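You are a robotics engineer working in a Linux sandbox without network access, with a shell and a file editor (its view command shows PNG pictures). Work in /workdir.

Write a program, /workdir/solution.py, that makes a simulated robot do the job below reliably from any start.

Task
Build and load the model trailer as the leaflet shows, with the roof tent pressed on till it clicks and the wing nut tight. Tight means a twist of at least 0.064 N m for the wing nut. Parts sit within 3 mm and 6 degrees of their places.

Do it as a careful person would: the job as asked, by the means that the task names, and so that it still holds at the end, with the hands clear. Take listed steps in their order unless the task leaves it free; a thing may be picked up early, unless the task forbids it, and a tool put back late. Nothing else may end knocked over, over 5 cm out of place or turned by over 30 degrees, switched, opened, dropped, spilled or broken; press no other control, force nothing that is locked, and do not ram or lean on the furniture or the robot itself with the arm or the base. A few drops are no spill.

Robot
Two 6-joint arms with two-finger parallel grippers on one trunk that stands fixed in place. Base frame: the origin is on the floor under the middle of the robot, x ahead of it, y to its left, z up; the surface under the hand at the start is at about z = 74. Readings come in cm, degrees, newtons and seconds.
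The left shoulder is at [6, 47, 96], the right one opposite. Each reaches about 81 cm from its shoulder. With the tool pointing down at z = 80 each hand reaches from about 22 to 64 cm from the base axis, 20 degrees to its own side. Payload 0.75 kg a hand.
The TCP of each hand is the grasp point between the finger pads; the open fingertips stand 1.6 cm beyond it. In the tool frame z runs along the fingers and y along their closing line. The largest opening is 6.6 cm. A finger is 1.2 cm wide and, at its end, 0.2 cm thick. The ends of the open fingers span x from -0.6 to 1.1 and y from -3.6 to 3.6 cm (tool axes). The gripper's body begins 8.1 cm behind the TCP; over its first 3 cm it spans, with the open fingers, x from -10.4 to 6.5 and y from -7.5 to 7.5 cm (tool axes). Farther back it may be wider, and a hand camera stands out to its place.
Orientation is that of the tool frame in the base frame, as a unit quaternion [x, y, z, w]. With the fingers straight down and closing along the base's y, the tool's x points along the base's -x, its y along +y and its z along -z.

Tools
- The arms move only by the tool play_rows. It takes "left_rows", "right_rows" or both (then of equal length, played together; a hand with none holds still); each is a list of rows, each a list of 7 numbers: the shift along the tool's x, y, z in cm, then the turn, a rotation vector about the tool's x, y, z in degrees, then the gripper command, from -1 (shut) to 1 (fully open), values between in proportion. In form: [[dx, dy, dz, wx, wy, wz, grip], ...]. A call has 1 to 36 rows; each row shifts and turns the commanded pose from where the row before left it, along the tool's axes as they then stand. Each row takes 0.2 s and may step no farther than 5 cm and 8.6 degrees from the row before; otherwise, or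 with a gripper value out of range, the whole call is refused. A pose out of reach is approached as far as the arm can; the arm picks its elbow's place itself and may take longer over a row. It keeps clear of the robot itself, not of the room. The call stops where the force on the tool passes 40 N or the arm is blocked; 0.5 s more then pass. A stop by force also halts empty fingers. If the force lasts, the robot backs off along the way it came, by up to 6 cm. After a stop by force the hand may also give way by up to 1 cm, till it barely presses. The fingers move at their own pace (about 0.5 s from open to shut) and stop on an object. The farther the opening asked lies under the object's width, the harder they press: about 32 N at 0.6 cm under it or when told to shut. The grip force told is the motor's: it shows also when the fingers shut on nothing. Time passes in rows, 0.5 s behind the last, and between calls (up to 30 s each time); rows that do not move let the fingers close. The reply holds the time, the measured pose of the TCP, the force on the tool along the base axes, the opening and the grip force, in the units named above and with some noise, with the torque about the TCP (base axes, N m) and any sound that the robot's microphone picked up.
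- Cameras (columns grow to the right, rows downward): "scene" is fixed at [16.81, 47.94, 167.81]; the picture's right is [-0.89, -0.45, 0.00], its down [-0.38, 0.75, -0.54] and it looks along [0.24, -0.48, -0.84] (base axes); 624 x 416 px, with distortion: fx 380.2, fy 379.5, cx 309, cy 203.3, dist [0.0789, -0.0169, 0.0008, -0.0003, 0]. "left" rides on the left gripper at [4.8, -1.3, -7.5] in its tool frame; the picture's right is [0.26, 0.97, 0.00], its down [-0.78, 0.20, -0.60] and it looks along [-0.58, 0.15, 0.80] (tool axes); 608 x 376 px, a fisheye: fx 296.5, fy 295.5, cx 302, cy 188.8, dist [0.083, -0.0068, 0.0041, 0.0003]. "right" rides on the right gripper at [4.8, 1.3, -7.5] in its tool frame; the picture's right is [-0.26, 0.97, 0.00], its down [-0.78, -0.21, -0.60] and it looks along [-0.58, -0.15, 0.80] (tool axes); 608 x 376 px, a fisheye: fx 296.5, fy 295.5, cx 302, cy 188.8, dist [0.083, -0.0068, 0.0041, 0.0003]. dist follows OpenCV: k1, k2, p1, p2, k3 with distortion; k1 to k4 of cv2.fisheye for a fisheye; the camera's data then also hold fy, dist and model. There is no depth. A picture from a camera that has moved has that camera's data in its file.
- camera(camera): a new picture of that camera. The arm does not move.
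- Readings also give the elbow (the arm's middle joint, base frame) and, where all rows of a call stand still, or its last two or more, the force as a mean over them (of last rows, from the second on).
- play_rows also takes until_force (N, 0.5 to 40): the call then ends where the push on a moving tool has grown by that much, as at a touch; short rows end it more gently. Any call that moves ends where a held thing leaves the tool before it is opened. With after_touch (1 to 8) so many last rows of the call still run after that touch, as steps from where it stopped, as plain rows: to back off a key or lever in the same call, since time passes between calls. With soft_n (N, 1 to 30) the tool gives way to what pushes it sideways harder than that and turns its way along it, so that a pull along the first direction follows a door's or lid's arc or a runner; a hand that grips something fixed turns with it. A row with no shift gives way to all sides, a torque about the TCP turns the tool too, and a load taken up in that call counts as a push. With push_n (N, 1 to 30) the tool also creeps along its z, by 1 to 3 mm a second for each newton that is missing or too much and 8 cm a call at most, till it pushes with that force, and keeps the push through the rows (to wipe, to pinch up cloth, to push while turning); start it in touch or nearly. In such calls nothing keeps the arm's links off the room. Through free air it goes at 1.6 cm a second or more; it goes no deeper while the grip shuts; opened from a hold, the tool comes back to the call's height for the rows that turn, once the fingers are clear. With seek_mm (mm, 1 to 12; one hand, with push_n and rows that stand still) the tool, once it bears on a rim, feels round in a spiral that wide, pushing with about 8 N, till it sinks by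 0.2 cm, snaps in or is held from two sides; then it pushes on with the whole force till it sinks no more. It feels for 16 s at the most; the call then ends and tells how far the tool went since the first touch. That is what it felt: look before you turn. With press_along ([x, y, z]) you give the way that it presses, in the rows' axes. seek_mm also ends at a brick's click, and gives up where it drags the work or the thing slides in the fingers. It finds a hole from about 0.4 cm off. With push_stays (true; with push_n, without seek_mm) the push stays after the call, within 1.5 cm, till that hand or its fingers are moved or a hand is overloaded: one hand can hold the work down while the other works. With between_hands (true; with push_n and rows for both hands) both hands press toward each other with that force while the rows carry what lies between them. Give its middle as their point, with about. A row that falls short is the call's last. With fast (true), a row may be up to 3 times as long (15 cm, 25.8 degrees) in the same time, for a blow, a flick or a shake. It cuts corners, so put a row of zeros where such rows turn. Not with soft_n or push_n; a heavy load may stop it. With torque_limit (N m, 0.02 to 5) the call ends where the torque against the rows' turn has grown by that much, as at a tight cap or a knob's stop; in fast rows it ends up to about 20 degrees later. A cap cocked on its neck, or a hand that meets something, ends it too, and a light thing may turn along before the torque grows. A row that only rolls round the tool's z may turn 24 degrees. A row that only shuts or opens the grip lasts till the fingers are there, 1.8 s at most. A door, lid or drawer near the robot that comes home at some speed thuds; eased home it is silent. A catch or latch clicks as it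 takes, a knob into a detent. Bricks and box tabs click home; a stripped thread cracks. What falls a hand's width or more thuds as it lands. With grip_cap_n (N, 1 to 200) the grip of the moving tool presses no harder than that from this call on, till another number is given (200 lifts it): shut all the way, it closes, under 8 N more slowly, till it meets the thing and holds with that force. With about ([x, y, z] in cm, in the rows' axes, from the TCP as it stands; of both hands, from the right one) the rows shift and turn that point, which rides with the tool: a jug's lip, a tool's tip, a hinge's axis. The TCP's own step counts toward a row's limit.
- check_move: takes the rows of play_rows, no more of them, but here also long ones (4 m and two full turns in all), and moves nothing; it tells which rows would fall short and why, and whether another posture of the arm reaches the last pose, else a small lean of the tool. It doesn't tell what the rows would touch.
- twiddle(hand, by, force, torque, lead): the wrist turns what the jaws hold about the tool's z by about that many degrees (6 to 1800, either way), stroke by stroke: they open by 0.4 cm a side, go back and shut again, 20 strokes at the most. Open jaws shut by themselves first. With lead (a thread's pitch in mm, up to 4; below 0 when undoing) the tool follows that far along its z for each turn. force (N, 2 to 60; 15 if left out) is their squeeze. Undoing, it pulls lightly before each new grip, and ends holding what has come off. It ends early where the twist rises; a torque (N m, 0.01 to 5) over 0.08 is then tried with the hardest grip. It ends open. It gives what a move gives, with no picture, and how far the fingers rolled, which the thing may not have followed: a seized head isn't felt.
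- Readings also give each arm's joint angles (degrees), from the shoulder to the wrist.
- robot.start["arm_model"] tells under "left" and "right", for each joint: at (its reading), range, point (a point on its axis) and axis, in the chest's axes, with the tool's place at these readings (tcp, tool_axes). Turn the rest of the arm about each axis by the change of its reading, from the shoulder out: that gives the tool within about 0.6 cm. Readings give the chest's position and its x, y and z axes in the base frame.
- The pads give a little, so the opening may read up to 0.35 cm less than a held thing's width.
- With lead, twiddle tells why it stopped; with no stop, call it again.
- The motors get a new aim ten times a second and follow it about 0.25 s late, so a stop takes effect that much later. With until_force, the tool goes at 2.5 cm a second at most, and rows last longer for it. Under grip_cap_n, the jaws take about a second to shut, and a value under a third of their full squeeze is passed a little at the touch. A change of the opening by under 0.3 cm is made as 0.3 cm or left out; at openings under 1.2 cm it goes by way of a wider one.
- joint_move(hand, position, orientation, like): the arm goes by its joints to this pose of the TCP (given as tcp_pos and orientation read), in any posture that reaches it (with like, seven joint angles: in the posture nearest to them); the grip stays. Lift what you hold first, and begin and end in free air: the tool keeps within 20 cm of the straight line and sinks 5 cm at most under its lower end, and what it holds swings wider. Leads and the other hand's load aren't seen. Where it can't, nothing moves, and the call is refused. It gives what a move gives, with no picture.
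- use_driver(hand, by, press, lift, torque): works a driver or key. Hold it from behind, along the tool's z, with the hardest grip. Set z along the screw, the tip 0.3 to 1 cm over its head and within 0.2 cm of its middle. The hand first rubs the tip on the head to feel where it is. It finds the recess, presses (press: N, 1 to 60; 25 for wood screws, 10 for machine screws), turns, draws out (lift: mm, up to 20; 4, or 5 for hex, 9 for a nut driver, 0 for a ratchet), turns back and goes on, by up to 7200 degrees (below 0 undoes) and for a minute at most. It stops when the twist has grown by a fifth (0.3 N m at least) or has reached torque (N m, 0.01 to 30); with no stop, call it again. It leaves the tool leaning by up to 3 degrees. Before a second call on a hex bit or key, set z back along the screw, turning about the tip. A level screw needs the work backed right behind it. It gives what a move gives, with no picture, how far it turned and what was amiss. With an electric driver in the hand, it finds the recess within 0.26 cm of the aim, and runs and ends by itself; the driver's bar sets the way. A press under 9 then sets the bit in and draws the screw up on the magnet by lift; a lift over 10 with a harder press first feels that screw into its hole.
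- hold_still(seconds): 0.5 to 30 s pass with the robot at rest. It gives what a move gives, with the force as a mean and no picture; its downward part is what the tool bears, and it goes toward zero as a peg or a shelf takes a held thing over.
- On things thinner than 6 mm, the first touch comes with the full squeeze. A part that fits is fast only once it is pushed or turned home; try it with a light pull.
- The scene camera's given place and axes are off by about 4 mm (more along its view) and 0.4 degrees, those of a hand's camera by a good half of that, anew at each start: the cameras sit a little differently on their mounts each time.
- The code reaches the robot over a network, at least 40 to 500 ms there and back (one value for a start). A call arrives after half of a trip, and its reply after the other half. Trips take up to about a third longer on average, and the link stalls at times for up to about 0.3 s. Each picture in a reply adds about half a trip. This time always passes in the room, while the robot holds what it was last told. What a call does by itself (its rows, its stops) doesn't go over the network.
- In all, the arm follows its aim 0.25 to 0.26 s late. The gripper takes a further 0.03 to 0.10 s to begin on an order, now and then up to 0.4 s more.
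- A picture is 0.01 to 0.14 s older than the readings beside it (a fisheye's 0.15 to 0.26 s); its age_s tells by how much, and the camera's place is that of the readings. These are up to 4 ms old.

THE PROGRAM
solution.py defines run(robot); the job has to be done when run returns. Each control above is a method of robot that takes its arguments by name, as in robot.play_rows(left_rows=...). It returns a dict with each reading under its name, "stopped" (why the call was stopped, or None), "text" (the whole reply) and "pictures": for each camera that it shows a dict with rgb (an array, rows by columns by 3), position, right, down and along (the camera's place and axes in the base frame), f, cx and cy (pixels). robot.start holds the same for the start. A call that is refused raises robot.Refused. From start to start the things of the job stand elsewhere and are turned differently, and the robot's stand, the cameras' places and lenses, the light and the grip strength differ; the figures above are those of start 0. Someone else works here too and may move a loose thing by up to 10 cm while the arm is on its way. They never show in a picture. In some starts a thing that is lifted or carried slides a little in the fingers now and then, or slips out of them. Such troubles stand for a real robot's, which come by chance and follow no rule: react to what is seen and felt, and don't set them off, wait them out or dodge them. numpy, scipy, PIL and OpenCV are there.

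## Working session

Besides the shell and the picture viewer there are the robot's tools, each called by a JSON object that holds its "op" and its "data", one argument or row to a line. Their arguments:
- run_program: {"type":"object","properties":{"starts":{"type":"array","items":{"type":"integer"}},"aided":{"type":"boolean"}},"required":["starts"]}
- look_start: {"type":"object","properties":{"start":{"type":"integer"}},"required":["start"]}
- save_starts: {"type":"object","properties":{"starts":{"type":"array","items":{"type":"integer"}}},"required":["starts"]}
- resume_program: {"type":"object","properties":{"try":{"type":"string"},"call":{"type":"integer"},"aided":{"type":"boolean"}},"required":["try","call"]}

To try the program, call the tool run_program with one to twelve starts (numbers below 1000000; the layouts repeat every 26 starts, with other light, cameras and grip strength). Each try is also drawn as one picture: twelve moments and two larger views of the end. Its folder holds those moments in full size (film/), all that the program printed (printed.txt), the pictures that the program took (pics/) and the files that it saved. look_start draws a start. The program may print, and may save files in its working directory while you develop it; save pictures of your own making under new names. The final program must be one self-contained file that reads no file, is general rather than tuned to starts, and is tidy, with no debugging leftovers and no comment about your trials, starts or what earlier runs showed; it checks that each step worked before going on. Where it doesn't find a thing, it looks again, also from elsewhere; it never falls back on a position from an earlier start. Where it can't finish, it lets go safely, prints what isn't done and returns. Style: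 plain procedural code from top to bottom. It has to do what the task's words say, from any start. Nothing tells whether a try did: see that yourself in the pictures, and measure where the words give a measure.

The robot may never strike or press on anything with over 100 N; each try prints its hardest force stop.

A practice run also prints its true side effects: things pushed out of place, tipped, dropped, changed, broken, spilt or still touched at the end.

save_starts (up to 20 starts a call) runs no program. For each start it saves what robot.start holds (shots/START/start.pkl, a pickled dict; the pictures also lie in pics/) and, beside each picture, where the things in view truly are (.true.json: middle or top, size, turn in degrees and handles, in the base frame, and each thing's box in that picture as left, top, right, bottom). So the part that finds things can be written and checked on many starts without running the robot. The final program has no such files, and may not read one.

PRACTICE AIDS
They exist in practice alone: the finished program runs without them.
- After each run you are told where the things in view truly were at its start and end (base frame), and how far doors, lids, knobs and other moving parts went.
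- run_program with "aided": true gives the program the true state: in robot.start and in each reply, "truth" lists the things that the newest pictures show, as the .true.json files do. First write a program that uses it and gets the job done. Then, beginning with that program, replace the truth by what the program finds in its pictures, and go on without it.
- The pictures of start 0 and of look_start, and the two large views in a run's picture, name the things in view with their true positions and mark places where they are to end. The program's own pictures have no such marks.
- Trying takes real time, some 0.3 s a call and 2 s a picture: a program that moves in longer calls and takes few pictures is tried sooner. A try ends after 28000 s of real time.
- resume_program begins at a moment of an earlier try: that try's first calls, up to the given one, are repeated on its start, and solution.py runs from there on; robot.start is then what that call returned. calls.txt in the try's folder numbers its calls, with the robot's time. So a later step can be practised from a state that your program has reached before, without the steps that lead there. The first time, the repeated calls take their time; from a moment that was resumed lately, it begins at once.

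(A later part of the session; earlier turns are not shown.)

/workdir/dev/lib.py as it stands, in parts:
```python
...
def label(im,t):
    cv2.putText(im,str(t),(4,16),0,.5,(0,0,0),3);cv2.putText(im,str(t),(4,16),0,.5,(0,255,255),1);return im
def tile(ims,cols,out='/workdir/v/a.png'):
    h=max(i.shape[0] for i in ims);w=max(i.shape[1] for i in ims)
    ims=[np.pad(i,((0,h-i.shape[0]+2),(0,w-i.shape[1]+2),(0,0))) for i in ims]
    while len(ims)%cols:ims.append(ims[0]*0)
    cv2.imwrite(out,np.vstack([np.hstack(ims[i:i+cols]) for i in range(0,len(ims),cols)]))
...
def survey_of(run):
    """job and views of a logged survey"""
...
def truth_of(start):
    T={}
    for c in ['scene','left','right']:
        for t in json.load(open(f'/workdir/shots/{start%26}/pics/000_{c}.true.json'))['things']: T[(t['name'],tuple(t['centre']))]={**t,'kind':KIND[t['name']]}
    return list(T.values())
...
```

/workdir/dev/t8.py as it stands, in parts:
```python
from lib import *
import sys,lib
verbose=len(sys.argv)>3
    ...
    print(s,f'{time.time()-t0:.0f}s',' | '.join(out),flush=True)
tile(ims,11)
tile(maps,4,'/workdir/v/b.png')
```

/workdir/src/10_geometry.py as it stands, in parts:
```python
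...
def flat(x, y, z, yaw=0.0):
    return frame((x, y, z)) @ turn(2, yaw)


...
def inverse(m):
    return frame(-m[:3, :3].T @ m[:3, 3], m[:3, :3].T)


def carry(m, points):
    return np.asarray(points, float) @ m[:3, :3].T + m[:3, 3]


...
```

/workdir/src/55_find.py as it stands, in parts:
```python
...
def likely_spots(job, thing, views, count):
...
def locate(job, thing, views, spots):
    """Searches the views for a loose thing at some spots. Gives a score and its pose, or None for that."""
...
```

{"op": "run_program", "data": {
  "starts": [1,2,5,7,8,11,12,16,17,20,22,25]
}}

```text
start 1: the program ran to its end; ended at 90 s after 36 calls; force stops 0; side effects: none; picture: runs/012_start1/film.png
truly, at the start (base frame, cm): model water tank middle [64.6, 27.6, 76.5], turned 38.0 degrees; model cool box middle [57.0, 27.7, 76.6], turned -90.0 degrees; model tool chest middle [57.0, 20.4, 76.4], turned -90.0 degrees; model gas bottle middle [49.0, 23.2, 77.1], turned -90.0 degrees; model fuel can middle [43.6, 42.0, 76.2], turned -22.0 degrees; model mudguard middle [41.5, 32.7, 76.0], turned -90.0 degrees; long side panel middle [33.5, 9.2, 77.0], turned -90.0 degrees; short end panel middle [38.0, -29.3, 77.0], turned -90.0 degrees; rack hoop middle [47.8, -27.3, 79.8], turned -90.0 degrees; model fuel can middle [26.1, 26.3, 74.8], turned -123.0 degrees; model mudguard middle [32.4, 40.0, 75.6], turned -52.0 degrees; long side panel middle [33.5, -11.8, 77.0], turned -90.0 degrees; short end panel middle [33.0, -29.3, 77.0], turned -90.0 degrees; rack hoop middle [43.0, -27.3, 79.8], turned -90.0 degrees; roof rack middle [56.5, -30.8, 77.6], turned -90.0 degrees; trailer spare wheel middle [40.5, 22.7, 76.1], turned -90.0 degrees
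truly, at the end (base frame, cm): model water tank middle [64.6, 27.6, 76.5], turned 38.0 degrees; model cool box middle [57.0, 27.7, 76.6], turned -90.0 degrees; model tool chest middle [57.0, 20.4, 76.4], turned -90.0 degrees; model gas bottle middle [49.0, 23.2, 77.1], turned -90.0 degrees; model fuel can middle [43.6, 42.0, 76.2], turned -22.0 degrees; model mudguard middle [41.5, 32.7, 76.0], turned -90.0 degrees; long side panel middle [33.5, 9.2, 77.0], turned -90.0 degrees; short end panel middle [38.0, -29.3, 77.0], turned -90.0 degrees; rack hoop middle [47.8, -27.3, 79.8], turned -90.0 degrees; model fuel can middle [26.1, 26.3, 74.8], turned -123.0 degrees; model mudguard middle [32.4, 40.0, 75.6], turned -52.0 degrees; long side panel middle [33.5, -11.8, 77.0], turned -90.0 degrees; short end panel middle [33.0, -29.3, 77.0], turned -90.0 degrees; rack hoop middle [43.0, -27.3, 79.8], turned -90.0 degrees; roof rack middle [56.5, -30.8, 77.6], turned -90.0 degrees; trailer spare wheel middle [40.5, 22.7, 76.1], turned -90.0 degrees
began 05:50:40
ended 05:53:09 calls 36 real 150 in robot 98 cpu 22

start 2: the program ran to its end; ended at 80 s after 36 calls; force stops 0; side effects: none; picture: runs/012_start2/film.png
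truly, at the start (base frame, cm): model water tank middle [66.5, 32.2, 75.9], turned -159.0 degrees; model cool box middle [57.0, 27.7, 76.6], turned -90.0 degrees; model tool chest middle [57.0, 20.4, 76.4], turned -90.0 degrees; model gas bottle middle [30.0, 23.3, 77.1], turned 99.0 degrees; model fuel can middle [32.1, 41.8, 76.2], turned 117.0 degrees; model mudguard middle [41.5, 32.7, 76.0], turned -90.0 degrees; long side panel middle [33.5, 9.2, 77.0], turned -90.0 degrees; short end panel middle [38.0, -29.3, 77.0], turned -90.0 degrees; rack hoop middle [47.8, -27.3, 79.8], turned -90.0 degrees; model fuel can middle [49.0, 28.9, 77.1], turned -90.0 degrees; model mudguard middle [31.7, 33.0, 75.6], turned -2.0 degrees; long side panel middle [33.5, -11.8, 77.0], turned -90.0 degrees; short end panel middle [33.0, -29.3, 77.0], turned -90.0 degrees; rack hoop middle [43.0, -27.3, 79.8], turned -90.0 degrees; roof rack middle [56.5, -30.8, 77.6], turned -90.0 degrees; trailer spare wheel middle [40.5, 22.7, 76.1], turned -90.0 degrees
truly, at the end (base frame, cm): model water tank middle [66.5, 32.2, 75.9], turned -159.0 degrees; model cool box middle [57.0, 27.7, 76.6], turned -90.0 degrees; model tool chest middle [57.0, 20.4, 76.4], turned -90.0 degrees; model fuel can middle [32.1, 41.8, 76.2], turned 117.0 degrees; model mudguard middle [41.5, 32.7, 76.0], turned -90.0 degrees; long side panel middle [33.5, 9.2, 77.0], turned -90.0 degrees; short end panel middle [38.0, -29.3, 77.0], turned -90.0 degrees; rack hoop middle [47.8, -27.3, 79.8], turned -90.0 degrees; model fuel can middle [49.0, 28.9, 77.1], turned -90.0 degrees; model mudguard middle [31.7, 33.0, 75.6], turned -2.0 degrees; long side panel middle [33.5, -11.8, 77.0], turned -90.0 degrees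; short end panel middle [33.0, -29.3, 77.0], turned -90.0 degrees; rack hoop middle [43.0, -27.3, 79.8], turned -90.0 degrees; roof rack middle [56.5, -30.8, 77.6], turned -90.0 degrees; trailer spare wheel middle [40.5, 22.7, 76.1], turned -90.0 degrees; wing nut middle [39.5, 41.5, 74.8], turned 137.0 degrees
began 05:50:39
ended 05:53:00 calls 36 real 142 in robot 90 cpu 22

start 5: the program ran to its end; ended at 86 s after 36 calls; force stops 0; side effects: none; picture: runs/012_start5/film.png
truly, at the start (base frame, cm): model water tank middle [73.7, 34.1, 76.6], turned -88.0 degrees; model cool box middle [67.0, 27.7, 76.6], turned -90.0 degrees; model tool chest middle [67.0, 20.4, 76.4], turned -90.0 degrees; model gas bottle middle [59.0, 23.2, 77.1], turned -90.0 degrees; model fuel can middle [58.1, 38.6, 77.1], turned -54.0 degrees; model mudguard middle [51.5, 32.7, 76.0], turned -90.0 degrees; long side panel middle [43.5, 9.2, 77.0], turned -90.0 degrees; short end panel middle [48.0, -29.3, 77.0], turned -90.0 degrees; rack hoop middle [57.8, -27.3, 79.8], turned -90.0 degrees; model fuel can middle [40.0, 33.5, 77.1], turned -157.0 degrees; model mudguard middle [44.5, 32.7, 76.0], turned -90.0 degrees; long side panel middle [43.5, -11.8, 77.0], turned -90.0 degrees; short end panel middle [43.0, -29.3, 77.0], turned -90.0 degrees; rack hoop middle [53.0, -27.3, 79.8], turned -90.0 degrees; roof rack middle [66.5, -30.8, 77.6], turned -90.0 degrees; trailer spare wheel middle [50.5, 22.7, 76.1], turned -90.0 degrees
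truly, at the end (base frame, cm): model water tank middle [73.7, 34.1, 76.6], turned -88.0 degrees; model cool box middle [67.0, 27.7, 76.6], turned -90.0 degrees; model tool chest middle [67.0, 20.4, 76.4], turned -90.0 degrees; model gas bottle middle [59.0, 23.2, 77.1], turned -90.0 degrees; model fuel can middle [58.1, 38.6, 77.1], turned -54.0 degrees; model mudguard middle [51.5, 32.7, 76.0], turned -90.0 degrees; long side panel middle [43.5, 9.2, 77.0], turned -90.0 degrees; short end panel middle [48.0, -29.3, 77.0], turned -90.0 degrees; rack hoop middle [57.8, -27.3, 79.8], turned -90.0 degrees; model fuel can middle [40.0, 33.5, 77.1], turned -157.0 degrees; model mudguard middle [44.5, 32.7, 76.0], turned -90.0 degrees; long side panel middle [43.5, -11.8, 77.0], turned -90.0 degrees; short end panel middle [43.0, -29.3, 77.0], turned -90.0 degrees; rack hoop middle [53.0, -27.3, 79.8], turned -90.0 degrees; roof rack middle [66.5, -30.8, 77.6], turned -90.0 degrees; trailer spare wheel middle [50.5, 22.7, 76.1], turned -90.0 degrees
began 05:49:58
ended 05:52:16 calls 36 real 139 in robot 93 cpu 21

start 7: the program ran to its end; ended at 91 s after 36 calls; force stops 0; side effects: none; picture: runs/012_start7/film.png
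truly, at the start (base frame, cm): model water tank middle [65.2, 21.0, 76.5], turned 52.0 degrees; model cool box middle [57.0, 17.7, 76.6], turned -90.0 degrees; model tool chest middle [57.0, 10.4, 76.4], turned -90.0 degrees; model gas bottle middle [34.5, 11.7, 77.1], turned -11.0 degrees; model fuel can middle [32.6, 20.9, 77.1], turned 114.0 degrees; model mudguard middle [41.7, 30.4, 75.6], turned 81.0 degrees; long side panel middle [33.5, -0.8, 77.0], turned -90.0 degrees; short end panel middle [38.0, -39.3, 77.0], turned -90.0 degrees; rack hoop middle [47.8, -37.3, 79.8], turned -90.0 degrees; model fuel can middle [48.6, 31.1, 76.2], turned 146.0 degrees; model mudguard middle [32.5, 31.9, 75.1], turned -7.0 degrees; long side panel middle [33.5, -21.8, 77.0], turned -90.0 degrees; short end panel middle [33.0, -39.3, 77.0], turned -90.0 degrees; rack hoop middle [43.0, -37.3, 79.8], turned -90.0 degrees; roof rack middle [56.5, -40.8, 77.6], turned -90.0 degrees; trailer spare wheel middle [40.5, 12.7, 76.1], turned -90.0 degrees
truly, at the end (base frame, cm): model water tank middle [65.2, 21.0, 76.5], turned 52.0 degrees; model cool box middle [57.0, 17.7, 76.6], turned -90.0 degrees; model tool chest middle [57.0, 10.4, 76.4], turned -90.0 degrees; model gas bottle middle [34.5, 11.7, 77.1], turned -11.0 degrees; model fuel can middle [32.6, 20.9, 77.1], turned 114.0 degrees; model mudguard middle [41.7, 30.4, 75.6], turned 81.0 degrees; long side panel middle [33.5, -0.8, 77.0], turned -90.0 degrees; short end panel middle [38.0, -39.3, 77.0], turned -90.0 degrees; rack hoop middle [47.8, -37.3, 79.8], turned -90.0 degrees; model fuel can middle [48.6, 31.1, 76.2], turned 146.0 degrees; model mudguard middle [32.5, 31.9, 75.1], turned -7.0 degrees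; long side panel middle [33.5, -21.8, 77.0], turned -90.0 degrees; short end panel middle [33.0, -39.3, 77.0], turned -90.0 degrees; rack hoop middle [43.0, -37.3, 79.8], turned -90.0 degrees; roof rack middle [56.5, -40.8, 77.6], turned -90.0 degrees; trailer spare wheel middle [40.5, 12.7, 76.1], turned -90.0 degrees
began 05:50:35
ended 05:53:06 calls 36 real 151 in robot 99 cpu 24

start 8: the program ran to its end; ended at 82 s after 36 calls; force stops 0; side effects: none; picture: runs/012_start8/film.png
truly, at the start (base frame, cm): model water tank middle [63.8, 34.4, 76.6], turned -13.0 degrees; model cool box middle [64.6, 24.6, 76.2], turned 10.0 degrees; model tool chest middle [57.0, 20.4, 76.4], turned -90.0 degrees; model gas bottle middle [33.5, 41.9, 76.2], turned 90.0 degrees; model fuel can middle [46.7, 40.9, 76.7], turned -77.0 degrees; model mudguard middle [41.5, 32.7, 76.0], turned -90.0 degrees; long side panel middle [33.5, 9.2, 77.0], turned -90.0 degrees; short end panel middle [38.0, -29.3, 77.0], turned -90.0 degrees; rack hoop middle [47.8, -27.3, 79.8], turned -90.0 degrees; model fuel can middle [49.0, 28.9, 77.1], turned -90.0 degrees; model mudguard middle [29.8, 27.1, 75.6], turned -49.0 degrees; long side panel middle [33.5, -11.8, 77.0], turned -90.0 degrees; short end panel middle [33.0, -29.3, 77.0], turned -90.0 degrees; rack hoop middle [43.0, -27.3, 79.8], turned -90.0 degrees; roof rack middle [56.5, -30.8, 77.6], turned -90.0 degrees; trailer spare wheel middle [40.5, 22.7, 76.1], turned -90.0 degrees
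truly, at the end (base frame, cm): model water tank middle [63.8, 34.4, 76.6], turned -13.0 degrees; model cool box middle [64.6, 24.6, 76.2], turned 10.0 degrees; model tool chest middle [57.0, 20.4, 76.4], turned -90.0 degrees; model gas bottle middle [33.5, 41.9, 76.2], turned 90.0 degrees; model fuel can middle [46.7, 40.9, 76.7], turned -77.0 degrees; model mudguard middle [41.5, 32.7, 76.0], turned -90.0 degrees; long side panel middle [33.5, 9.2, 77.0], turned -90.0 degrees; short end panel middle [38.0, -29.3, 77.0], turned -90.0 degrees; rack hoop middle [47.8, -27.3, 79.8], turned -90.0 degrees; model fuel can middle [49.0, 28.9, 77.1], turned -90.0 degrees; model mudguard middle [29.8, 27.1, 75.6], turned -49.0 degrees; long side panel middle [33.5, -11.8, 77.0], turned -90.0 degrees; short end panel middle [33.0, -29.3, 77.0], turned -90.0 degrees; rack hoop middle [43.0, -27.3, 79.8], turned -90.0 degrees; roof rack middle [56.5, -30.8, 77.6], turned -90.0 degrees; trailer spare wheel middle [40.5, 22.7, 76.1], turned -90.0 degrees
began 05:51:37
ended 05:53:50 calls 36 real 134 in robot 85 cpu 28

start 11: the program ran to its end; ended at 86 s after 36 calls; force stops 0; side effects: none; picture: runs/012_start11/film.png
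truly, at the start (base frame, cm): model water tank middle [66.0, 25.5, 75.9], turned 97.0 degrees; model cool box middle [65.0, 17.1, 76.2], turned -135.0 degrees; model tool chest middle [57.0, 10.4, 76.4], turned -90.0 degrees; model gas bottle middle [26.9, 24.0, 75.1], turned 92.0 degrees; model fuel can middle [37.5, 27.4, 77.1], turned 78.0 degrees; model mudguard middle [41.5, 22.7, 76.0], turned -90.0 degrees; long side panel middle [33.5, -0.8, 77.0], turned -90.0 degrees; short end panel middle [38.0, -39.3, 77.0], turned -90.0 degrees; rack hoop middle [47.8, -37.3, 79.8], turned -90.0 degrees; model fuel can middle [49.0, 18.9, 77.1], turned -90.0 degrees; model mudguard middle [30.7, 30.6, 75.6], turned 120.0 degrees; long side panel middle [33.5, -21.8, 77.0], turned -90.0 degrees; short end panel middle [33.0, -39.3, 77.0], turned -90.0 degrees; rack hoop middle [43.0, -37.3, 79.8], turned -90.0 degrees; roof rack middle [56.5, -40.8, 77.6], turned -90.0 degrees; trailer spare wheel middle [40.5, 12.7, 76.1], turned -90.0 degrees
truly, at the end (base frame, cm): model water tank middle [66.0, 25.5, 75.9], turned 97.0 degrees; model cool box middle [65.0, 17.1, 76.2], turned -135.0 degrees; model tool chest middle [57.0, 10.4, 76.4], turned -90.0 degrees; model gas bottle middle [26.9, 24.0, 75.1], turned 92.0 degrees; model fuel can middle [37.5, 27.4, 77.1], turned 78.0 degrees; model mudguard middle [41.5, 22.7, 76.0], turned -90.0 degrees; long side panel middle [33.5, -0.8, 77.0], turned -90.0 degrees; short end panel middle [38.0, -39.3, 77.0], turned -90.0 degrees; rack hoop middle [47.8, -37.3, 79.8], turned -90.0 degrees; model fuel can middle [49.0, 18.9, 77.1], turned -90.0 degrees; model mudguard middle [30.7, 30.6, 75.6], turned 120.0 degrees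; long side panel middle [33.5, -21.8, 77.0], turned -90.0 degrees; short end panel middle [33.0, -39.3, 77.0], turned -90.0 degrees; rack hoop middle [43.0, -37.3, 79.8], turned -90.0 degrees; roof rack middle [56.5, -40.8, 77.6], turned -90.0 degrees; trailer spare wheel middle [40.5, 12.7, 76.1], turned -90.0 degrees
began 05:49:59
ended 05:52:08 calls 36 real 129 in robot 92 cpu 20

start 12: the program ran to its end; ended at 100 s after 36 calls; force stops 0; side effects: none; picture: runs/012_start12/film.png
truly, at the start (base frame, cm): model water tank middle [57.0, 35.2, 76.8], turned -90.0 degrees; model cool box middle [66.8, 30.4, 75.7], turned 173.0 degrees; model tool chest middle [57.0, 20.4, 76.4], turned -90.0 degrees; model gas bottle middle [49.0, 23.2, 77.1], turned -90.0 degrees; model fuel can middle [26.4, 36.2, 74.8], turned 125.0 degrees; model mudguard middle [31.5, 29.9, 75.6], turned 179.0 degrees; long side panel middle [33.5, 9.2, 77.0], turned -90.0 degrees; short end panel middle [38.0, -29.3, 77.0], turned -90.0 degrees; rack hoop middle [47.8, -27.3, 79.8], turned -90.0 degrees; model fuel can middle [35.5, 22.8, 77.1], turned 95.0 degrees; model mudguard middle [34.6, 40.8, 75.6], turned 81.0 degrees; long side panel middle [33.5, -11.8, 77.0], turned -90.0 degrees; short end panel middle [33.0, -29.3, 77.0], turned -90.0 degrees; rack hoop middle [43.0, -27.3, 79.8], turned -90.0 degrees; roof rack middle [56.5, -30.8, 77.6], turned -90.0 degrees; trailer spare wheel middle [40.5, 22.7, 76.1], turned -90.0 degrees
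truly, at the end (base frame, cm): model water tank middle [57.0, 35.2, 76.8], turned -90.0 degrees; model cool box middle [66.8, 30.4, 75.7], turned 173.0 degrees; model tool chest middle [57.0, 20.4, 76.4], turned -90.0 degrees; model gas bottle middle [49.0, 23.2, 77.1], turned -90.0 degrees; model fuel can middle [26.4, 36.2, 74.8], turned 125.0 degrees; model mudguard middle [31.5, 29.9, 75.6], turned 179.0 degrees; long side panel middle [33.5, 9.2, 77.0], turned -90.0 degrees; short end panel middle [38.0, -29.3, 77.0], turned -90.0 degrees; rack hoop middle [47.8, -27.3, 79.8], turned -90.0 degrees; model mudguard middle [34.6, 40.8, 75.6], turned 81.0 degrees; long side panel middle [33.5, -11.8, 77.0], turned -90.0 degrees; short end panel middle [33.0, -29.3, 77.0], turned -90.0 degrees; rack hoop middle [43.0, -27.3, 79.8], turned -90.0 degrees; roof rack middle [56.5, -30.8, 77.6], turned -90.0 degrees; trailer spare wheel middle [40.5, 22.7, 76.1], turned -90.0 degrees; model roof tent middle [44.0, -39.3, 76.1], turned 0.0 degrees
began 05:51:37
ended 05:54:01 calls 36 real 144 in robot 95 cpu 26

start 16: the program ran to its end; ended at 88 s after 36 calls; force stops 0; side effects: none; picture: runs/012_start16/film.png
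truly, at the start (base frame, cm): model water tank middle [71.3, 20.8, 75.9], turned -179.0 degrees; model cool box middle [68.6, 29.8, 76.4], turned -119.0 degrees; model tool chest middle [62.0, 15.4, 76.4], turned -90.0 degrees; model gas bottle middle [54.0, 18.2, 77.1], turned -90.0 degrees; model fuel can middle [54.0, 30.7, 77.1], turned -90.0 degrees; model mudguard middle [47.7, 35.5, 75.6], turned -51.0 degrees; long side panel middle [38.5, 4.2, 77.0], turned -90.0 degrees; short end panel middle [43.0, -34.3, 77.0], turned -90.0 degrees; rack hoop middle [52.8, -32.3, 79.8], turned -90.0 degrees; model fuel can middle [54.0, 23.9, 77.1], turned -90.0 degrees; model mudguard middle [39.5, 27.7, 76.0], turned -90.0 degrees; long side panel middle [38.5, -16.8, 77.0], turned -90.0 degrees; short end panel middle [38.0, -34.3, 77.0], turned -90.0 degrees; rack hoop middle [48.0, -32.3, 79.8], turned -90.0 degrees; roof rack middle [61.5, -35.8, 77.6], turned -90.0 degrees; trailer spare wheel middle [32.9, 27.3, 75.8], turned 21.0 degrees
truly, at the end (base frame, cm): model water tank middle [71.3, 20.8, 75.9], turned -179.0 degrees; model cool box middle [68.6, 29.8, 76.4], turned -119.0 degrees; model tool chest middle [62.0, 15.4, 76.4], turned -90.0 degrees; model gas bottle middle [54.0, 18.2, 77.1], turned -90.0 degrees; model fuel can middle [54.0, 30.7, 77.1], turned -90.0 degrees; model mudguard middle [47.7, 35.5, 75.6], turned -51.0 degrees; long side panel middle [38.5, 4.2, 77.0], turned -90.0 degrees; short end panel middle [43.0, -34.3, 77.0], turned -90.0 degrees; rack hoop middle [52.8, -32.3, 79.8], turned -90.0 degrees; model fuel can middle [54.0, 23.9, 77.1], turned -90.0 degrees; model mudguard middle [39.5, 27.7, 76.0], turned -90.0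 degrees; long side panel middle [38.5, -16.8, 77.0], turned -90.0 degrees; short end panel middle [38.0, -34.3, 77.0], turned -90.0 degrees; rack hoop middle [48.0, -32.3, 79.8], turned -90.0 degrees; roof rack middle [61.5, -35.8, 77.6], turned -90.0 degrees; trailer spare wheel middle [32.9, 27.3, 75.8], turned 21.0 degrees
began 05:49:57
ended 05:52:12 calls 36 real 135 in robot 91 cpu 22

start 17: the program ran to its end; ended at 86 s after 36 calls; force stops 0; side effects: none; picture: runs/012_start17/film.png
truly, at the start (base frame, cm): model water tank middle [57.0, 35.2, 76.8], turned -90.0 degrees; model cool box middle [57.0, 27.7, 76.6], turned -90.0 degrees; model tool chest middle [57.0, 20.4, 76.4], turned -90.0 degrees; model gas bottle middle [49.1, 36.7, 77.1], turned 173.0 degrees; model fuel can middle [41.1, 35.5, 77.1], turned -180.0 degrees; model mudguard middle [46.6, 41.7, 75.1], turned -175.0 degrees; long side panel middle [33.5, 9.2, 77.0], turned -90.0 degrees; short end panel middle [38.0, -29.3, 77.0], turned -90.0 degrees; rack hoop middle [47.8, -27.3, 79.8], turned -90.0 degrees; model fuel can middle [49.0, 28.9, 77.1], turned -90.0 degrees; model mudguard middle [28.3, 36.9, 75.5], turned -96.0 degrees; long side panel middle [33.5, -11.8, 77.0], turned -90.0 degrees; short end panel middle [33.0, -29.3, 77.0], turned -90.0 degrees; rack hoop middle [43.0, -27.3, 79.8], turned -90.0 degrees; roof rack middle [56.5, -30.8, 77.6], turned -90.0 degrees; trailer spare wheel middle [40.5, 22.7, 76.1], turned -90.0 degrees
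truly, at the end (base frame, cm): model water tank middle [57.0, 35.2, 76.8], turned -90.0 degrees; model cool box middle [57.0, 27.7, 76.6], turned -90.0 degrees; model tool chest middle [57.0, 20.4, 76.4], turned -90.0 degrees; model gas bottle middle [49.1, 36.7, 77.1], turned 173.0 degrees; model fuel can middle [41.1, 35.5, 77.1], turned -180.0 degrees; model mudguard middle [46.6, 41.7, 75.1], turned -175.0 degrees; long side panel middle [33.5, 9.2, 77.0], turned -90.0 degrees; short end panel middle [38.0, -29.3, 77.0], turned -90.0 degrees; rack hoop middle [47.8, -27.3, 79.8], turned -90.0 degrees; model fuel can middle [49.0, 28.9, 77.1], turned -90.0 degrees; model mudguard middle [28.3, 36.9, 75.5], turned -96.0 degrees; long side panel middle [33.5, -11.8, 77.0], turned -90.0 degrees; short end panel middle [33.0, -29.3, 77.0], turned -90.0 degrees; rack hoop middle [43.0, -27.3, 79.8], turned -90.0 degrees; roof rack middle [56.5, -30.8, 77.6], turned -90.0 degrees; trailer spare wheel middle [40.5, 22.7, 76.1], turned -90.0 degrees
began 05:49:58
ended 05:52:10 calls 36 real 131 in robot 90 cpu 21

start 20: the program ran to its end; ended at 82 s after 36 calls; force stops 0; side effects: none; picture: runs/012_start20/film.png
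truly, at the start (base frame, cm): model water tank middle [69.8, 34.7, 76.5], turned -87.0 degrees; model cool box middle [69.4, 21.6, 76.2], turned -173.0 degrees; model tool chest middle [62.0, 20.4, 76.4], turned -90.0 degrees; model gas bottle middle [54.0, 23.2, 77.1], turned -90.0 degrees; model fuel can middle [51.1, 36.5, 77.1], turned 118.0 degrees; model mudguard middle [46.5, 32.7, 76.0], turned -90.0 degrees; long side panel middle [38.5, 9.2, 77.0], turned -90.0 degrees; short end panel middle [43.0, -29.3, 77.0], turned -90.0 degrees; rack hoop middle [52.8, -27.3, 79.8], turned -90.0 degrees; model fuel can middle [54.0, 28.9, 77.1], turned -90.0 degrees; model mudguard middle [37.4, 38.6, 75.6], turned -142.0 degrees; long side panel middle [38.5, -11.8, 77.0], turned -90.0 degrees; short end panel middle [38.0, -29.3, 77.0], turned -90.0 degrees; rack hoop middle [48.0, -27.3, 79.8], turned -90.0 degrees; roof rack middle [61.5, -30.8, 77.6], turned -90.0 degrees; trailer spare wheel middle [45.5, 22.7, 76.1], turned -90.0 degrees
truly, at the end (base frame, cm): model water tank middle [69.8, 34.7, 76.5], turned -87.0 degrees; model cool box middle [69.4, 21.6, 76.2], turned -173.0 degrees; model tool chest middle [62.0, 20.4, 76.4], turned -90.0 degrees; model gas bottle middle [54.0, 23.2, 77.1], turned -90.0 degrees; model fuel can middle [51.1, 36.5, 77.1], turned 118.0 degrees; model mudguard middle [46.5, 32.7, 76.0], turned -90.0 degrees; long side panel middle [38.5, 9.2, 77.0], turned -90.0 degrees; short end panel middle [43.0, -29.3, 77.0], turned -90.0 degrees; rack hoop middle [52.8, -27.3, 79.8], turned -90.0 degrees; model fuel can middle [54.0, 28.9, 77.1], turned -90.0 degrees; model mudguard middle [37.4, 38.6, 75.6], turned -142.0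 degrees; long side panel middle [38.5, -11.8, 77.0], turned -90.0 degrees; short end panel middle [38.0, -29.3, 77.0], turned -90.0 degrees; rack hoop middle [48.0, -27.3, 79.8], turned -90.0 degrees; roof rack middle [61.5, -30.8, 77.6], turned -90.0 degrees; trailer spare wheel middle [45.5, 22.7, 76.1], turned -90.0 degrees
began 05:50:37
ended 05:53:02 calls 36 real 144 in robot 93 cpu 23

start 22: the program ran to its end; ended at 95 s after 36 calls; force stops 0; side effects: none; picture: runs/012_start22/film.png
truly, at the start (base frame, cm): model water tank middle [57.0, 35.2, 76.8], turned -90.0 degrees; model cool box middle [66.8, 26.4, 75.7], turned -7.0 degrees; model tool chest middle [57.0, 20.4, 76.4], turned -90.0 degrees; model gas bottle middle [49.0, 23.2, 77.1], turned -90.0 degrees; model fuel can middle [30.7, 40.9, 76.7], turned 67.0 degrees; model mudguard middle [46.5, 39.6, 75.6], turned -23.0 degrees; long side panel middle [33.5, 9.2, 77.0], turned -90.0 degrees; short end panel middle [38.0, -29.3, 77.0], turned -90.0 degrees; rack hoop middle [47.8, -27.3, 79.8], turned -90.0 degrees; model fuel can middle [49.0, 28.9, 77.1], turned -90.0 degrees; model mudguard middle [28.4, 27.2, 75.6], turned 99.0 degrees; long side panel middle [33.5, -11.8, 77.0], turned -90.0 degrees; short end panel middle [33.0, -29.3, 77.0], turned -90.0 degrees; rack hoop middle [43.0, -27.3, 79.8], turned -90.0 degrees; roof rack middle [56.5, -30.8, 77.6], turned -90.0 degrees; trailer spare wheel middle [40.5, 22.7, 76.1], turned -90.0 degrees
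truly, at the end (base frame, cm): model water tank middle [57.0, 35.2, 76.8], turned -90.0 degrees; model cool box middle [66.8, 26.4, 75.7], turned -7.0 degrees; model tool chest middle [57.0, 20.4, 76.4], turned -90.0 degrees; model gas bottle middle [49.0, 23.2, 77.1], turned -90.0 degrees; model fuel can middle [30.7, 40.9, 76.7], turned 67.0 degrees; model mudguard middle [46.5, 39.6, 75.6], turned -23.0 degrees; long side panel middle [33.5, 9.2, 77.0], turned -90.0 degrees; short end panel middle [38.0, -29.3, 77.0], turned -90.0 degrees; rack hoop middle [47.8, -27.3, 79.8], turned -90.0 degrees; model fuel can middle [49.0, 28.9, 77.1], turned -90.0 degrees; model mudguard middle [28.4, 27.2, 75.6], turned 99.0 degrees; long side panel middle [33.5, -11.8, 77.0], turned -90.0 degrees; short end panel middle [33.0, -29.3, 77.0], turned -90.0 degrees; rack hoop middle [43.0, -27.3, 79.8], turned -90.0 degrees; roof rack middle [56.5, -30.8, 77.6], turned -90.0 degrees; trailer spare wheel middle [40.5, 22.7, 76.1], turned -90.0 degrees
began 05:51:36
ended 05:54:01 calls 36 real 145 in robot 93 cpu 29

start 25: the program ran to its end; ended at 81 s after 36 calls; force stops 0; side effects: none; picture: runs/012_start25/film.png
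truly, at the start (base frame, cm): model water tank middle [57.0, 35.2, 76.8], turned -90.0 degrees; model cool box middle [66.4, 28.1, 75.7], turned -88.0 degrees; model tool chest middle [57.0, 20.4, 76.4], turned -90.0 degrees; model gas bottle middle [26.4, 30.4, 75.1], turned 102.0 degrees; model fuel can middle [35.3, 42.2, 76.2], turned -94.0 degrees; model mudguard middle [41.5, 32.7, 76.0], turned -90.0 degrees; long side panel middle [33.5, 9.2, 77.0], turned -90.0 degrees; short end panel middle [38.0, -29.3, 77.0], turned -90.0 degrees; rack hoop middle [47.8, -27.3, 79.8], turned -90.0 degrees; model fuel can middle [48.8, 35.8, 77.1], turned 172.0 degrees; model mudguard middle [34.5, 32.7, 76.0], turned -90.0 degrees; long side panel middle [33.5, -11.8, 77.0], turned -90.0 degrees; short end panel middle [33.0, -29.3, 77.0], turned -90.0 degrees; rack hoop middle [43.0, -27.3, 79.8], turned -90.0 degrees; roof rack middle [56.5, -30.8, 77.6], turned -90.0 degrees; trailer spare wheel middle [40.5, 22.7, 76.1], turned -90.0 degrees
truly, at the end (base frame, cm): model water tank middle [57.0, 35.2, 76.8], turned -90.0 degrees; model cool box middle [66.4, 28.1, 75.7], turned -88.0 degrees; model tool chest middle [57.0, 20.4, 76.4], turned -90.0 degrees; model gas bottle middle [26.4, 30.4, 75.1], turned 102.0 degrees; model fuel can middle [35.3, 42.2, 76.2], turned -94.0 degrees; model mudguard middle [41.5, 32.7, 76.0], turned -90.0 degrees; long side panel middle [33.5, 9.2, 77.0], turned -90.0 degrees; short end panel middle [38.0, -29.3, 77.0], turned -90.0 degrees; rack hoop middle [47.8, -27.3, 79.8], turned -90.0 degrees; model fuel can middle [48.8, 35.8, 77.1], turned 172.0 degrees; model mudguard middle [34.5, 32.7, 76.0], turned -90.0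 degrees; long side panel middle [33.5, -11.8, 77.0], turned -90.0 degrees; short end panel middle [33.0, -29.3, 77.0], turned -90.0 degrees; rack hoop middle [43.0, -27.3, 79.8], turned -90.0 degrees; roof rack middle [56.5, -30.8, 77.6], turned -90.0 degrees; trailer spare wheel middle [40.5, 22.7, 76.1], turned -90.0 degrees
began 05:51:35
ended 05:53:45 calls 36 real 131 in robot 82 cpu 27
```

```bash
cd /workdir/dev; sed -i "s/^tile(ims,11)/tile(ims,11,os.environ.get('OUT','\/workdir\/v\/a.png'))/; s/^import sys,lib/import sys,lib,os/" t8.py; export OMP_NUM_THREADS=1; (OUT=/workdir/v/c.png python3 t8.py 012 "[12,16,17,20,22,25]" > /tmp/o2 2>&1 &) ; python3 t8.py 012 "[1,2,5,7,8,11]"; sleep 15; cat /tmp/o2
```

```text
1 14s 0.89 | 0.84 | 0.77 | 0.77 | 0.75 | 0.68 | 0.75 | tank 0.81 | ches 0.74 | can  0.73 | can  0.70 | bott 0.63 | mudg 0.79 | mudg 0.79 | whee 0.91 | cool 0.83 | tent 0.84 [ -2.37 -40.72   1.22] T0 | nut  0.50 [-17.54  31.38   0.11] T20
2 12s 0.88 | 0.85 | 0.80 | 0.78 | 0.72 | 0.68 | 0.74 | tank 0.84 | ches 0.81 | can  0.85 | can  0.74 | bott 0.83 | mudg 0.77 | mudg 0.84 | whee 0.92 | cool 0.87 | tent 0.83 [-12.56 -38.49   1.21] T0 | nut  0.68 [-6.6  43.38 -0.05] T0
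5 14s 0.87 | 0.83 | 0.76 | 0.75 | 0.70 | 0.71 | 0.73 | tank 0.80 | ches 0.83 | can  0.84 | can  0.82 | bott 0.75 | mudg 0.81 | mudg 0.86 | whee 0.90 | cool 0.87 | tent 0.85 [-14.32 -39.89   1.19] T1 | nut  0.67 [-17.65  25.76  -0.04] T1
7 12s 0.81 | 0.82 | 0.77 | 0.74 | 0.68 | 0.64 | 0.73 | tank 0.82 | ches 0.77 | can  0.78 | can  0.81 | bott 0.79 | mudg 0.78 | mudg 0.78 | whee 0.91 | cool 0.86 | tent 0.83 [ -9.44 -39.43   1.23] T0 | nut  0.68 [-17.89  34.74  -0.07] T0
8 16s 0.78 | 0.81 | 0.77 | 0.75 | 0.72 | 0.66 | 0.67 | tank 0.80 | ches 0.75 | can  0.71 | can  0.81 | bott 0.62 | mudg 0.84 | mudg 0.76 | whee 0.89 | cool 0.81 | tent 0.81 [ -9.02 -41.93   1.13] T7 | nut  0.59 [-18.    21.13  -0.07] T1
11 13s 0.85 | 0.84 | 0.80 | 0.79 | 0.73 | 0.68 | 0.70 | tank 0.82 | ches 0.82 | can  0.82 | can  0.77 | bott 0.72 | mudg 0.84 | mudg 0.80 | whee 0.92 | cool 0.79 | tent 0.74 [-14.   -41.24   1.14] T10 | nut  0.67 [-17.76  29.27  -0.04] T1
12 15s 0.84 | 0.82 | 0.74 | 0.78 | 0.67 | 0.64 | 0.72 | tank 0.85 | ches 0.80 | can  0.71 | can  0.69 | bott 0.66 | mudg 0.76 | mudg 0.82 | whee 0.91 | cool 0.79 | tent 0.76 [ -1.87 -37.57   1.06] T2 | nut  0.62 [-14.38  25.14   0.82] T0
16 13s 0.86 | 0.82 | 0.79 | 0.74 | 0.74 | 0.66 | 0.78 | tank 0.87 | ches 0.82 | can  0.85 | can  0.79 | bott 0.68 | mudg 0.85 | mudg 0.82 | whee 0.86 | cool 0.80 | tent 0.82 [ -7.02 -39.     1.24] T1 | nut 1 NONE
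17 14s 0.89 | 0.81 | 0.73 | 0.73 | 0.73 | 0.74 | 0.78 | tank 0.85 | ches 0.80 | can  0.81 | can  0.79 | bott 0.75 | mudg 0.81 | mudg 0.72 | whee 0.91 | cool 0.85 | tent 0.77 [ -9.97 -41.5    1.12] T18 | nut  0.62 [-12.7   28.53   0.79] T0
20 12s 0.85 | 0.81 | 0.73 | 0.69 | 0.74 | 0.70 | 0.69 | tank 0.72 | ches 0.80 | can  0.80 | can  0.71 | bott 0.62 | mudg 0.76 | mudg 0.80 | whee 0.84 | cool 0.84 | tent 0.84 [ -6.61 -39.72   1.26] T1 | nut 1 NONE
22 20s 0.80 | 0.81 | 0.66 | 0.71 | 0.79 | 0.68 | 0.74 | tank 0.85 | ches 0.80 | can  0.75 | can  0.73 | bott 0.67 | mudg 0.77 | mudg 0.74 | whee 0.91 | cool 0.80 | tent 0.67 [ -8.77 -37.65   1.02] T176 | nut 1 NONE
25 11s 0.79 | 0.81 | 0.77 | 0.79 | 0.74 | 0.70 | 0.77 | tank 0.86 | ches 0.80 | can  0.74 | can  0.72 | bott 0.74 | mudg 0.77 | mudg 0.84 | whee 0.90 | cool 0.77 | tent 0.81 [-11.19 -42.25   1.08] T6 | nut 1 NONE
```

```bash
cd /workdir/dev; cat > t11.py <<'E'
from lib import *
import sys
ims=[]
for s in eval(sys.argv[1]):
    job,views=survey_of(f'012_start{s}')
    for i in eval(sys.argv[2]): ims.append(label(np.ascontiguousarray((255*(views[i]['lens']['rgb'][:,:,::-1]/255.)**.8).astype(np.uint8)),f'{s} {i}'))
tile(ims,3)
E
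python3 t11.py "[16,20,22,25]" "[10,11,12]"
```

```text
(no output)
```

View /workdir/v/a.png

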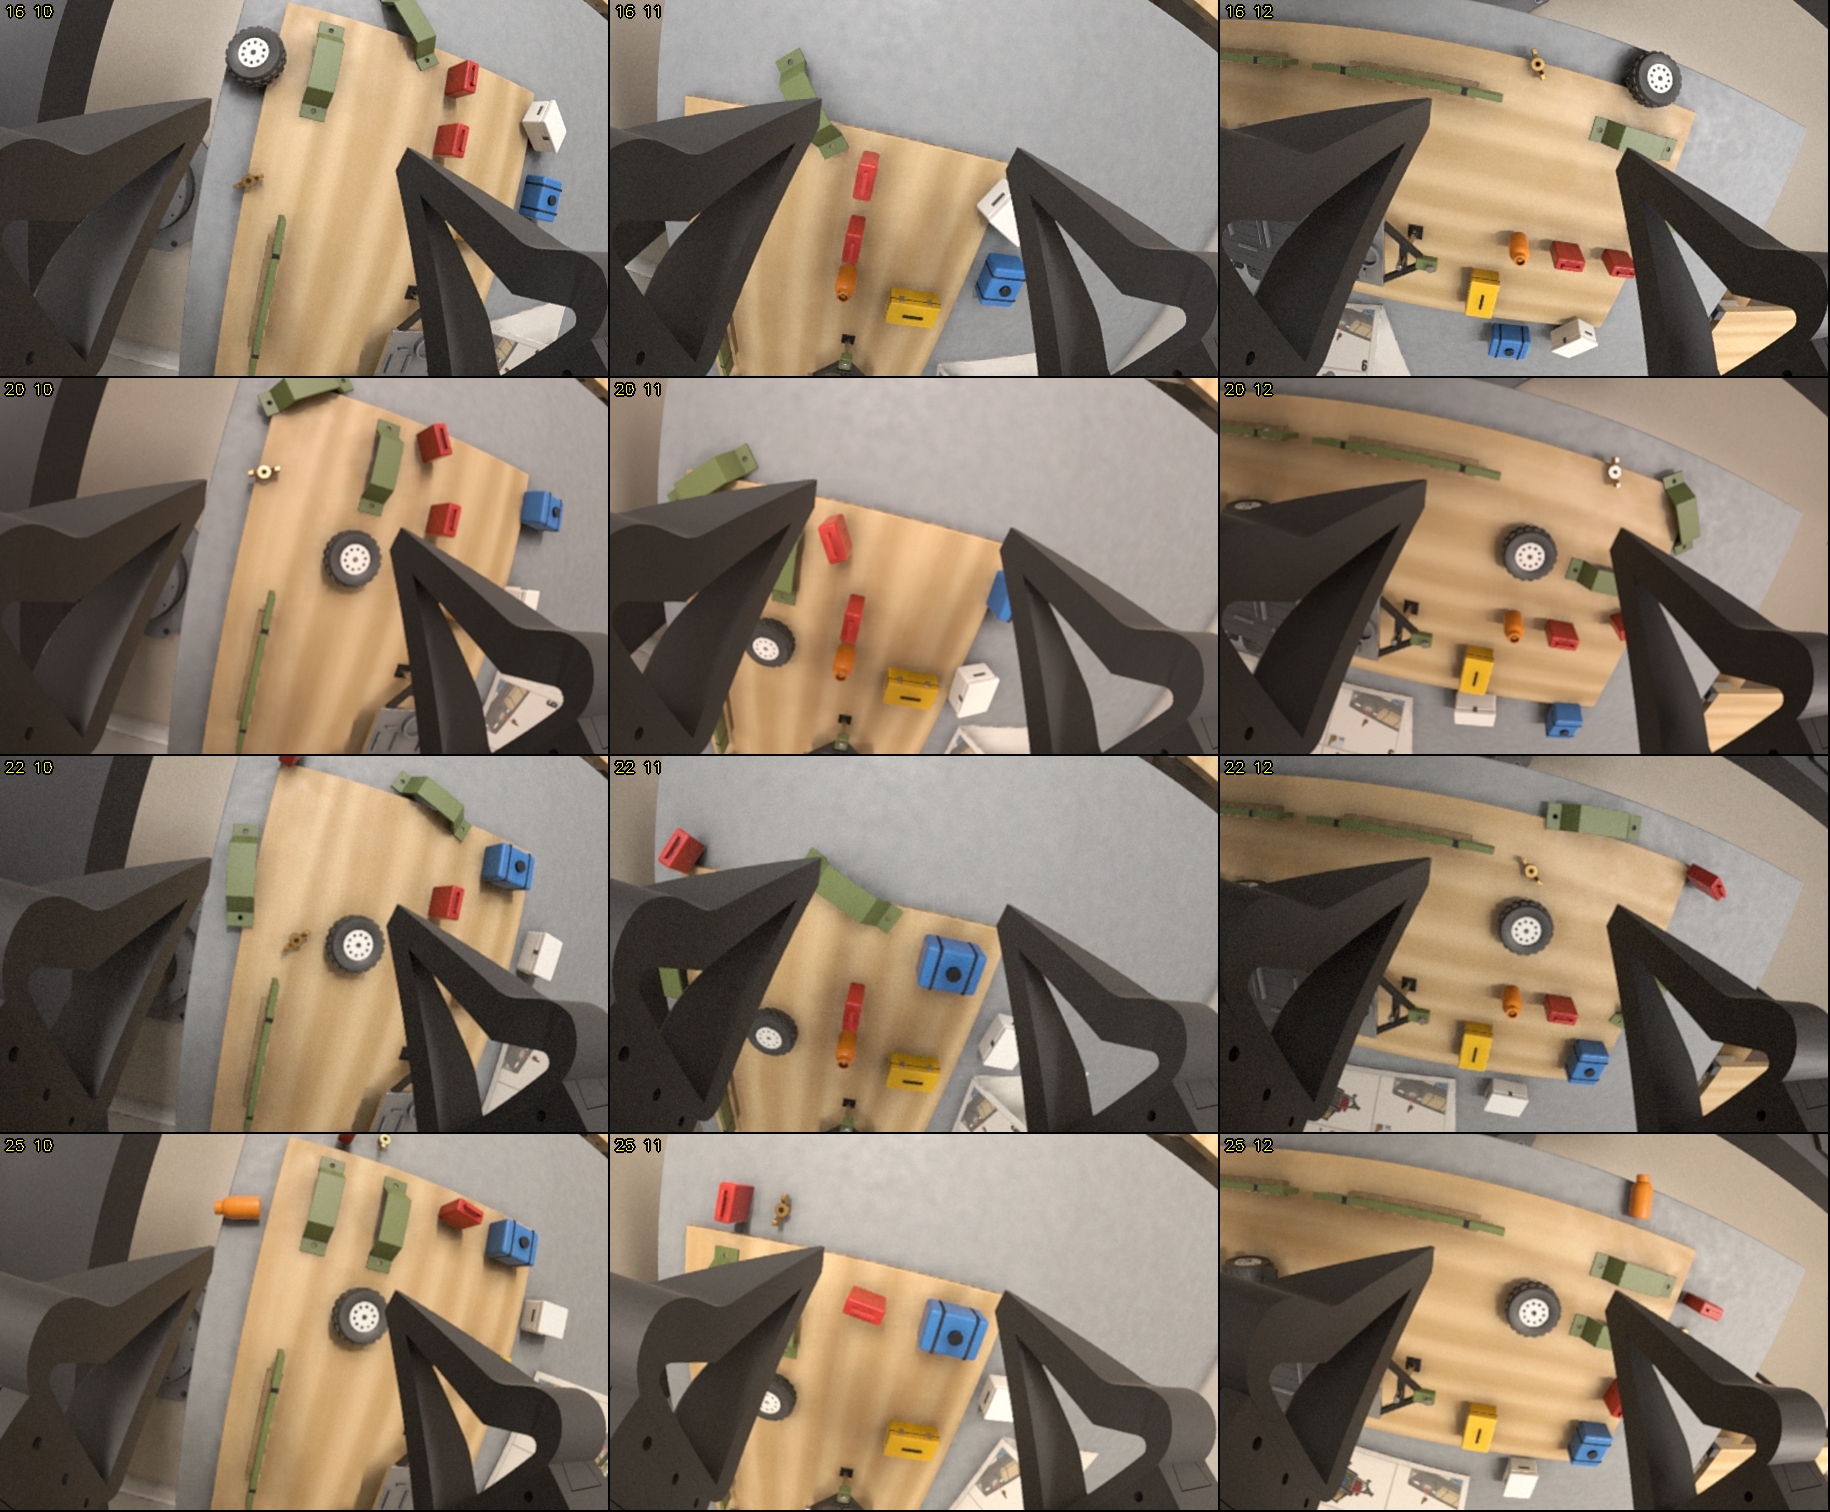

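```bash
cd /workdir/dev; cat > mkjobs.py <<'E'
"""finds all parts in logged surveys and keeps their poses"""
from lib import *
import sys,lib
HOLD={'side 1':(-12.5,-10.05,1.33,90),'side 2':(-12.5,10.95,1.33,90),'end 1':(-13,-27.55,1.33,90),'end 2':(-8,-27.55,1.33,90),'hoop 1':(-3,-25.54,1.33,90),'hoop 2':(1.8,-25.54,1.33,90),'rack 1':(10.53,-29.05,1.08,0)}
for s in eval(sys.argv[1]):
    job,views=survey_of(f'012_start{s}');by={t['name']:t for t in job['things']}
    for n,p in HOLD.items(): by[n]['pose']=job['board']['pose']@flat(*p)
    for t in truth_of(s):
        if t['kind'] in('side','end','hoop','rack'): continue
    tr=lib.trace;lib.trace=lambda *a:None
    for n in ['tank 1','chest 1','can 1','can 2','bottle 1','mudguard 1','mudguard 2','wheel 1','cooler 1','tent 1','nut 1']:
        th=by[n]
        if n=='nut 1': lib.trace=tr
        sp=likely_spots(job,th,views,10 if n[:3]=='nut' else 3)
        if n=='nut 1': print(s,[tuple(carry(inverse(job['board']['pose']),p)[:2].round()) for p in sp])
        sc,th['pose']=locate(job,th,views,sp)
E
python3 mkjobs.py "[16,20,22,25]" | cut -c1-150 | awk '/^[0-9]/{n=0} n++<5'
```

```text
16 [(np.float64(18.0), np.float64(7.0)), (np.float64(9.0), np.float64(-14.0)), (np.float64(-15.0), np.float64(23.0)), (np.float64(-22.0), np.float64(2
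   try nut 1 0.64 [-0. -0.  1.] 1 0.12 [ -2.34  -9.85  -0.01  -0.17   0.08 -19.85]
   try nut 1 0.62 [-0.   -0.01  1.  ] 1 0.19 [ -2.22  -9.74  -0.01  -0.48   0.29 -39.11]
   try nut 1 0.61 [0. 0. 1.] 1 0.03 [ -1.23  -9.3    0.     0.03   0.05 179.96]
   try nut 1 0.59 [0.   0.01 1.  ] 3 0.30 [-22.94 -26.19  -0.84   0.28  -0.1  -25.24]
20 [(np.float64(9.0), np.float64(-14.0)), (np.float64(-4.0), np.float64(-11.0)), (np.float64(-15.0), np.float64(31.0)), (np.float64(19.0), np.float64(
   try nut 1 0.66 [ 0.   -0.01  1.  ] 3 0.23 [ -1.77  -9.52   0.01  -0.49   0.07 -40.27]
   try nut 1 0.63 [-0. -0.  1.] 3 0.13 [  -2.3    -9.62   -0.01    0.31    0.17 -159.68]
   try nut 1 0.63 [-0. -0.  1.] 3 0.06 [  -2.24   -9.66   -0.01    0.37    0.22 -179.68]
   try nut 1 0.55 [-0.01  0.    1.  ] 1 0.22 [  9.23 -14.15   0.01  -0.13   0.46  38.52]
22 [(np.float64(-11.0), np.float64(23.0)), (np.float64(20.0), np.float64(19.0)), (np.float64(0.0), np.float64(39.0)), (np.float64(18.0), np.float64(-2
   try nut 1 0.58 [0. 0. 1.] 3 0.05 [  -2.21  -10.1    -0.     -0.06   -0.1  -179.84]
   try nut 1 0.57 [0. 0. 1.] 3 0.00 [  -1.96   -9.12    0.     -0.     -0.   -140.  ]
   try nut 1 0.57 [ 0. -0.  1.] 3 0.06 [ -2.82  -9.85  -0.01  -0.04  -0.07 -59.99]
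   try nut 1 0.50 [0.   0.02 1.  ] 3 0.19 [ 21.43  19.52  -0.83   0.44   1.16 139.32]
25 [(np.float64(-7.0), np.float64(43.0)), (np.float64(23.0), np.float64(19.0)), (np.float64(24.0), np.float64(22.0)), (np.float64(-13.0), np.float64(-
   try nut 1 0.71 [0.31 0.09 0.95] 3 0.34 [ 19.08 -18.58  -0.75  26.71   2.99 158.21]
   try nut 1 0.69 [0.24 0.19 0.95] 3 0.31 [ 18.97 -18.41  -0.67  22.25   7.11 136.8 ]
   try nut 1 0.67 [-0.  0.  1.] 3 0.25 [ 19.3  -18.1   -0.91   0.     0.22 160.41]
   try nut 1 0.50 [ 0.   -0.01  1.  ] 2 0.28 [-22.76 -43.24  -0.87   0.3   -0.51 179.84]
```

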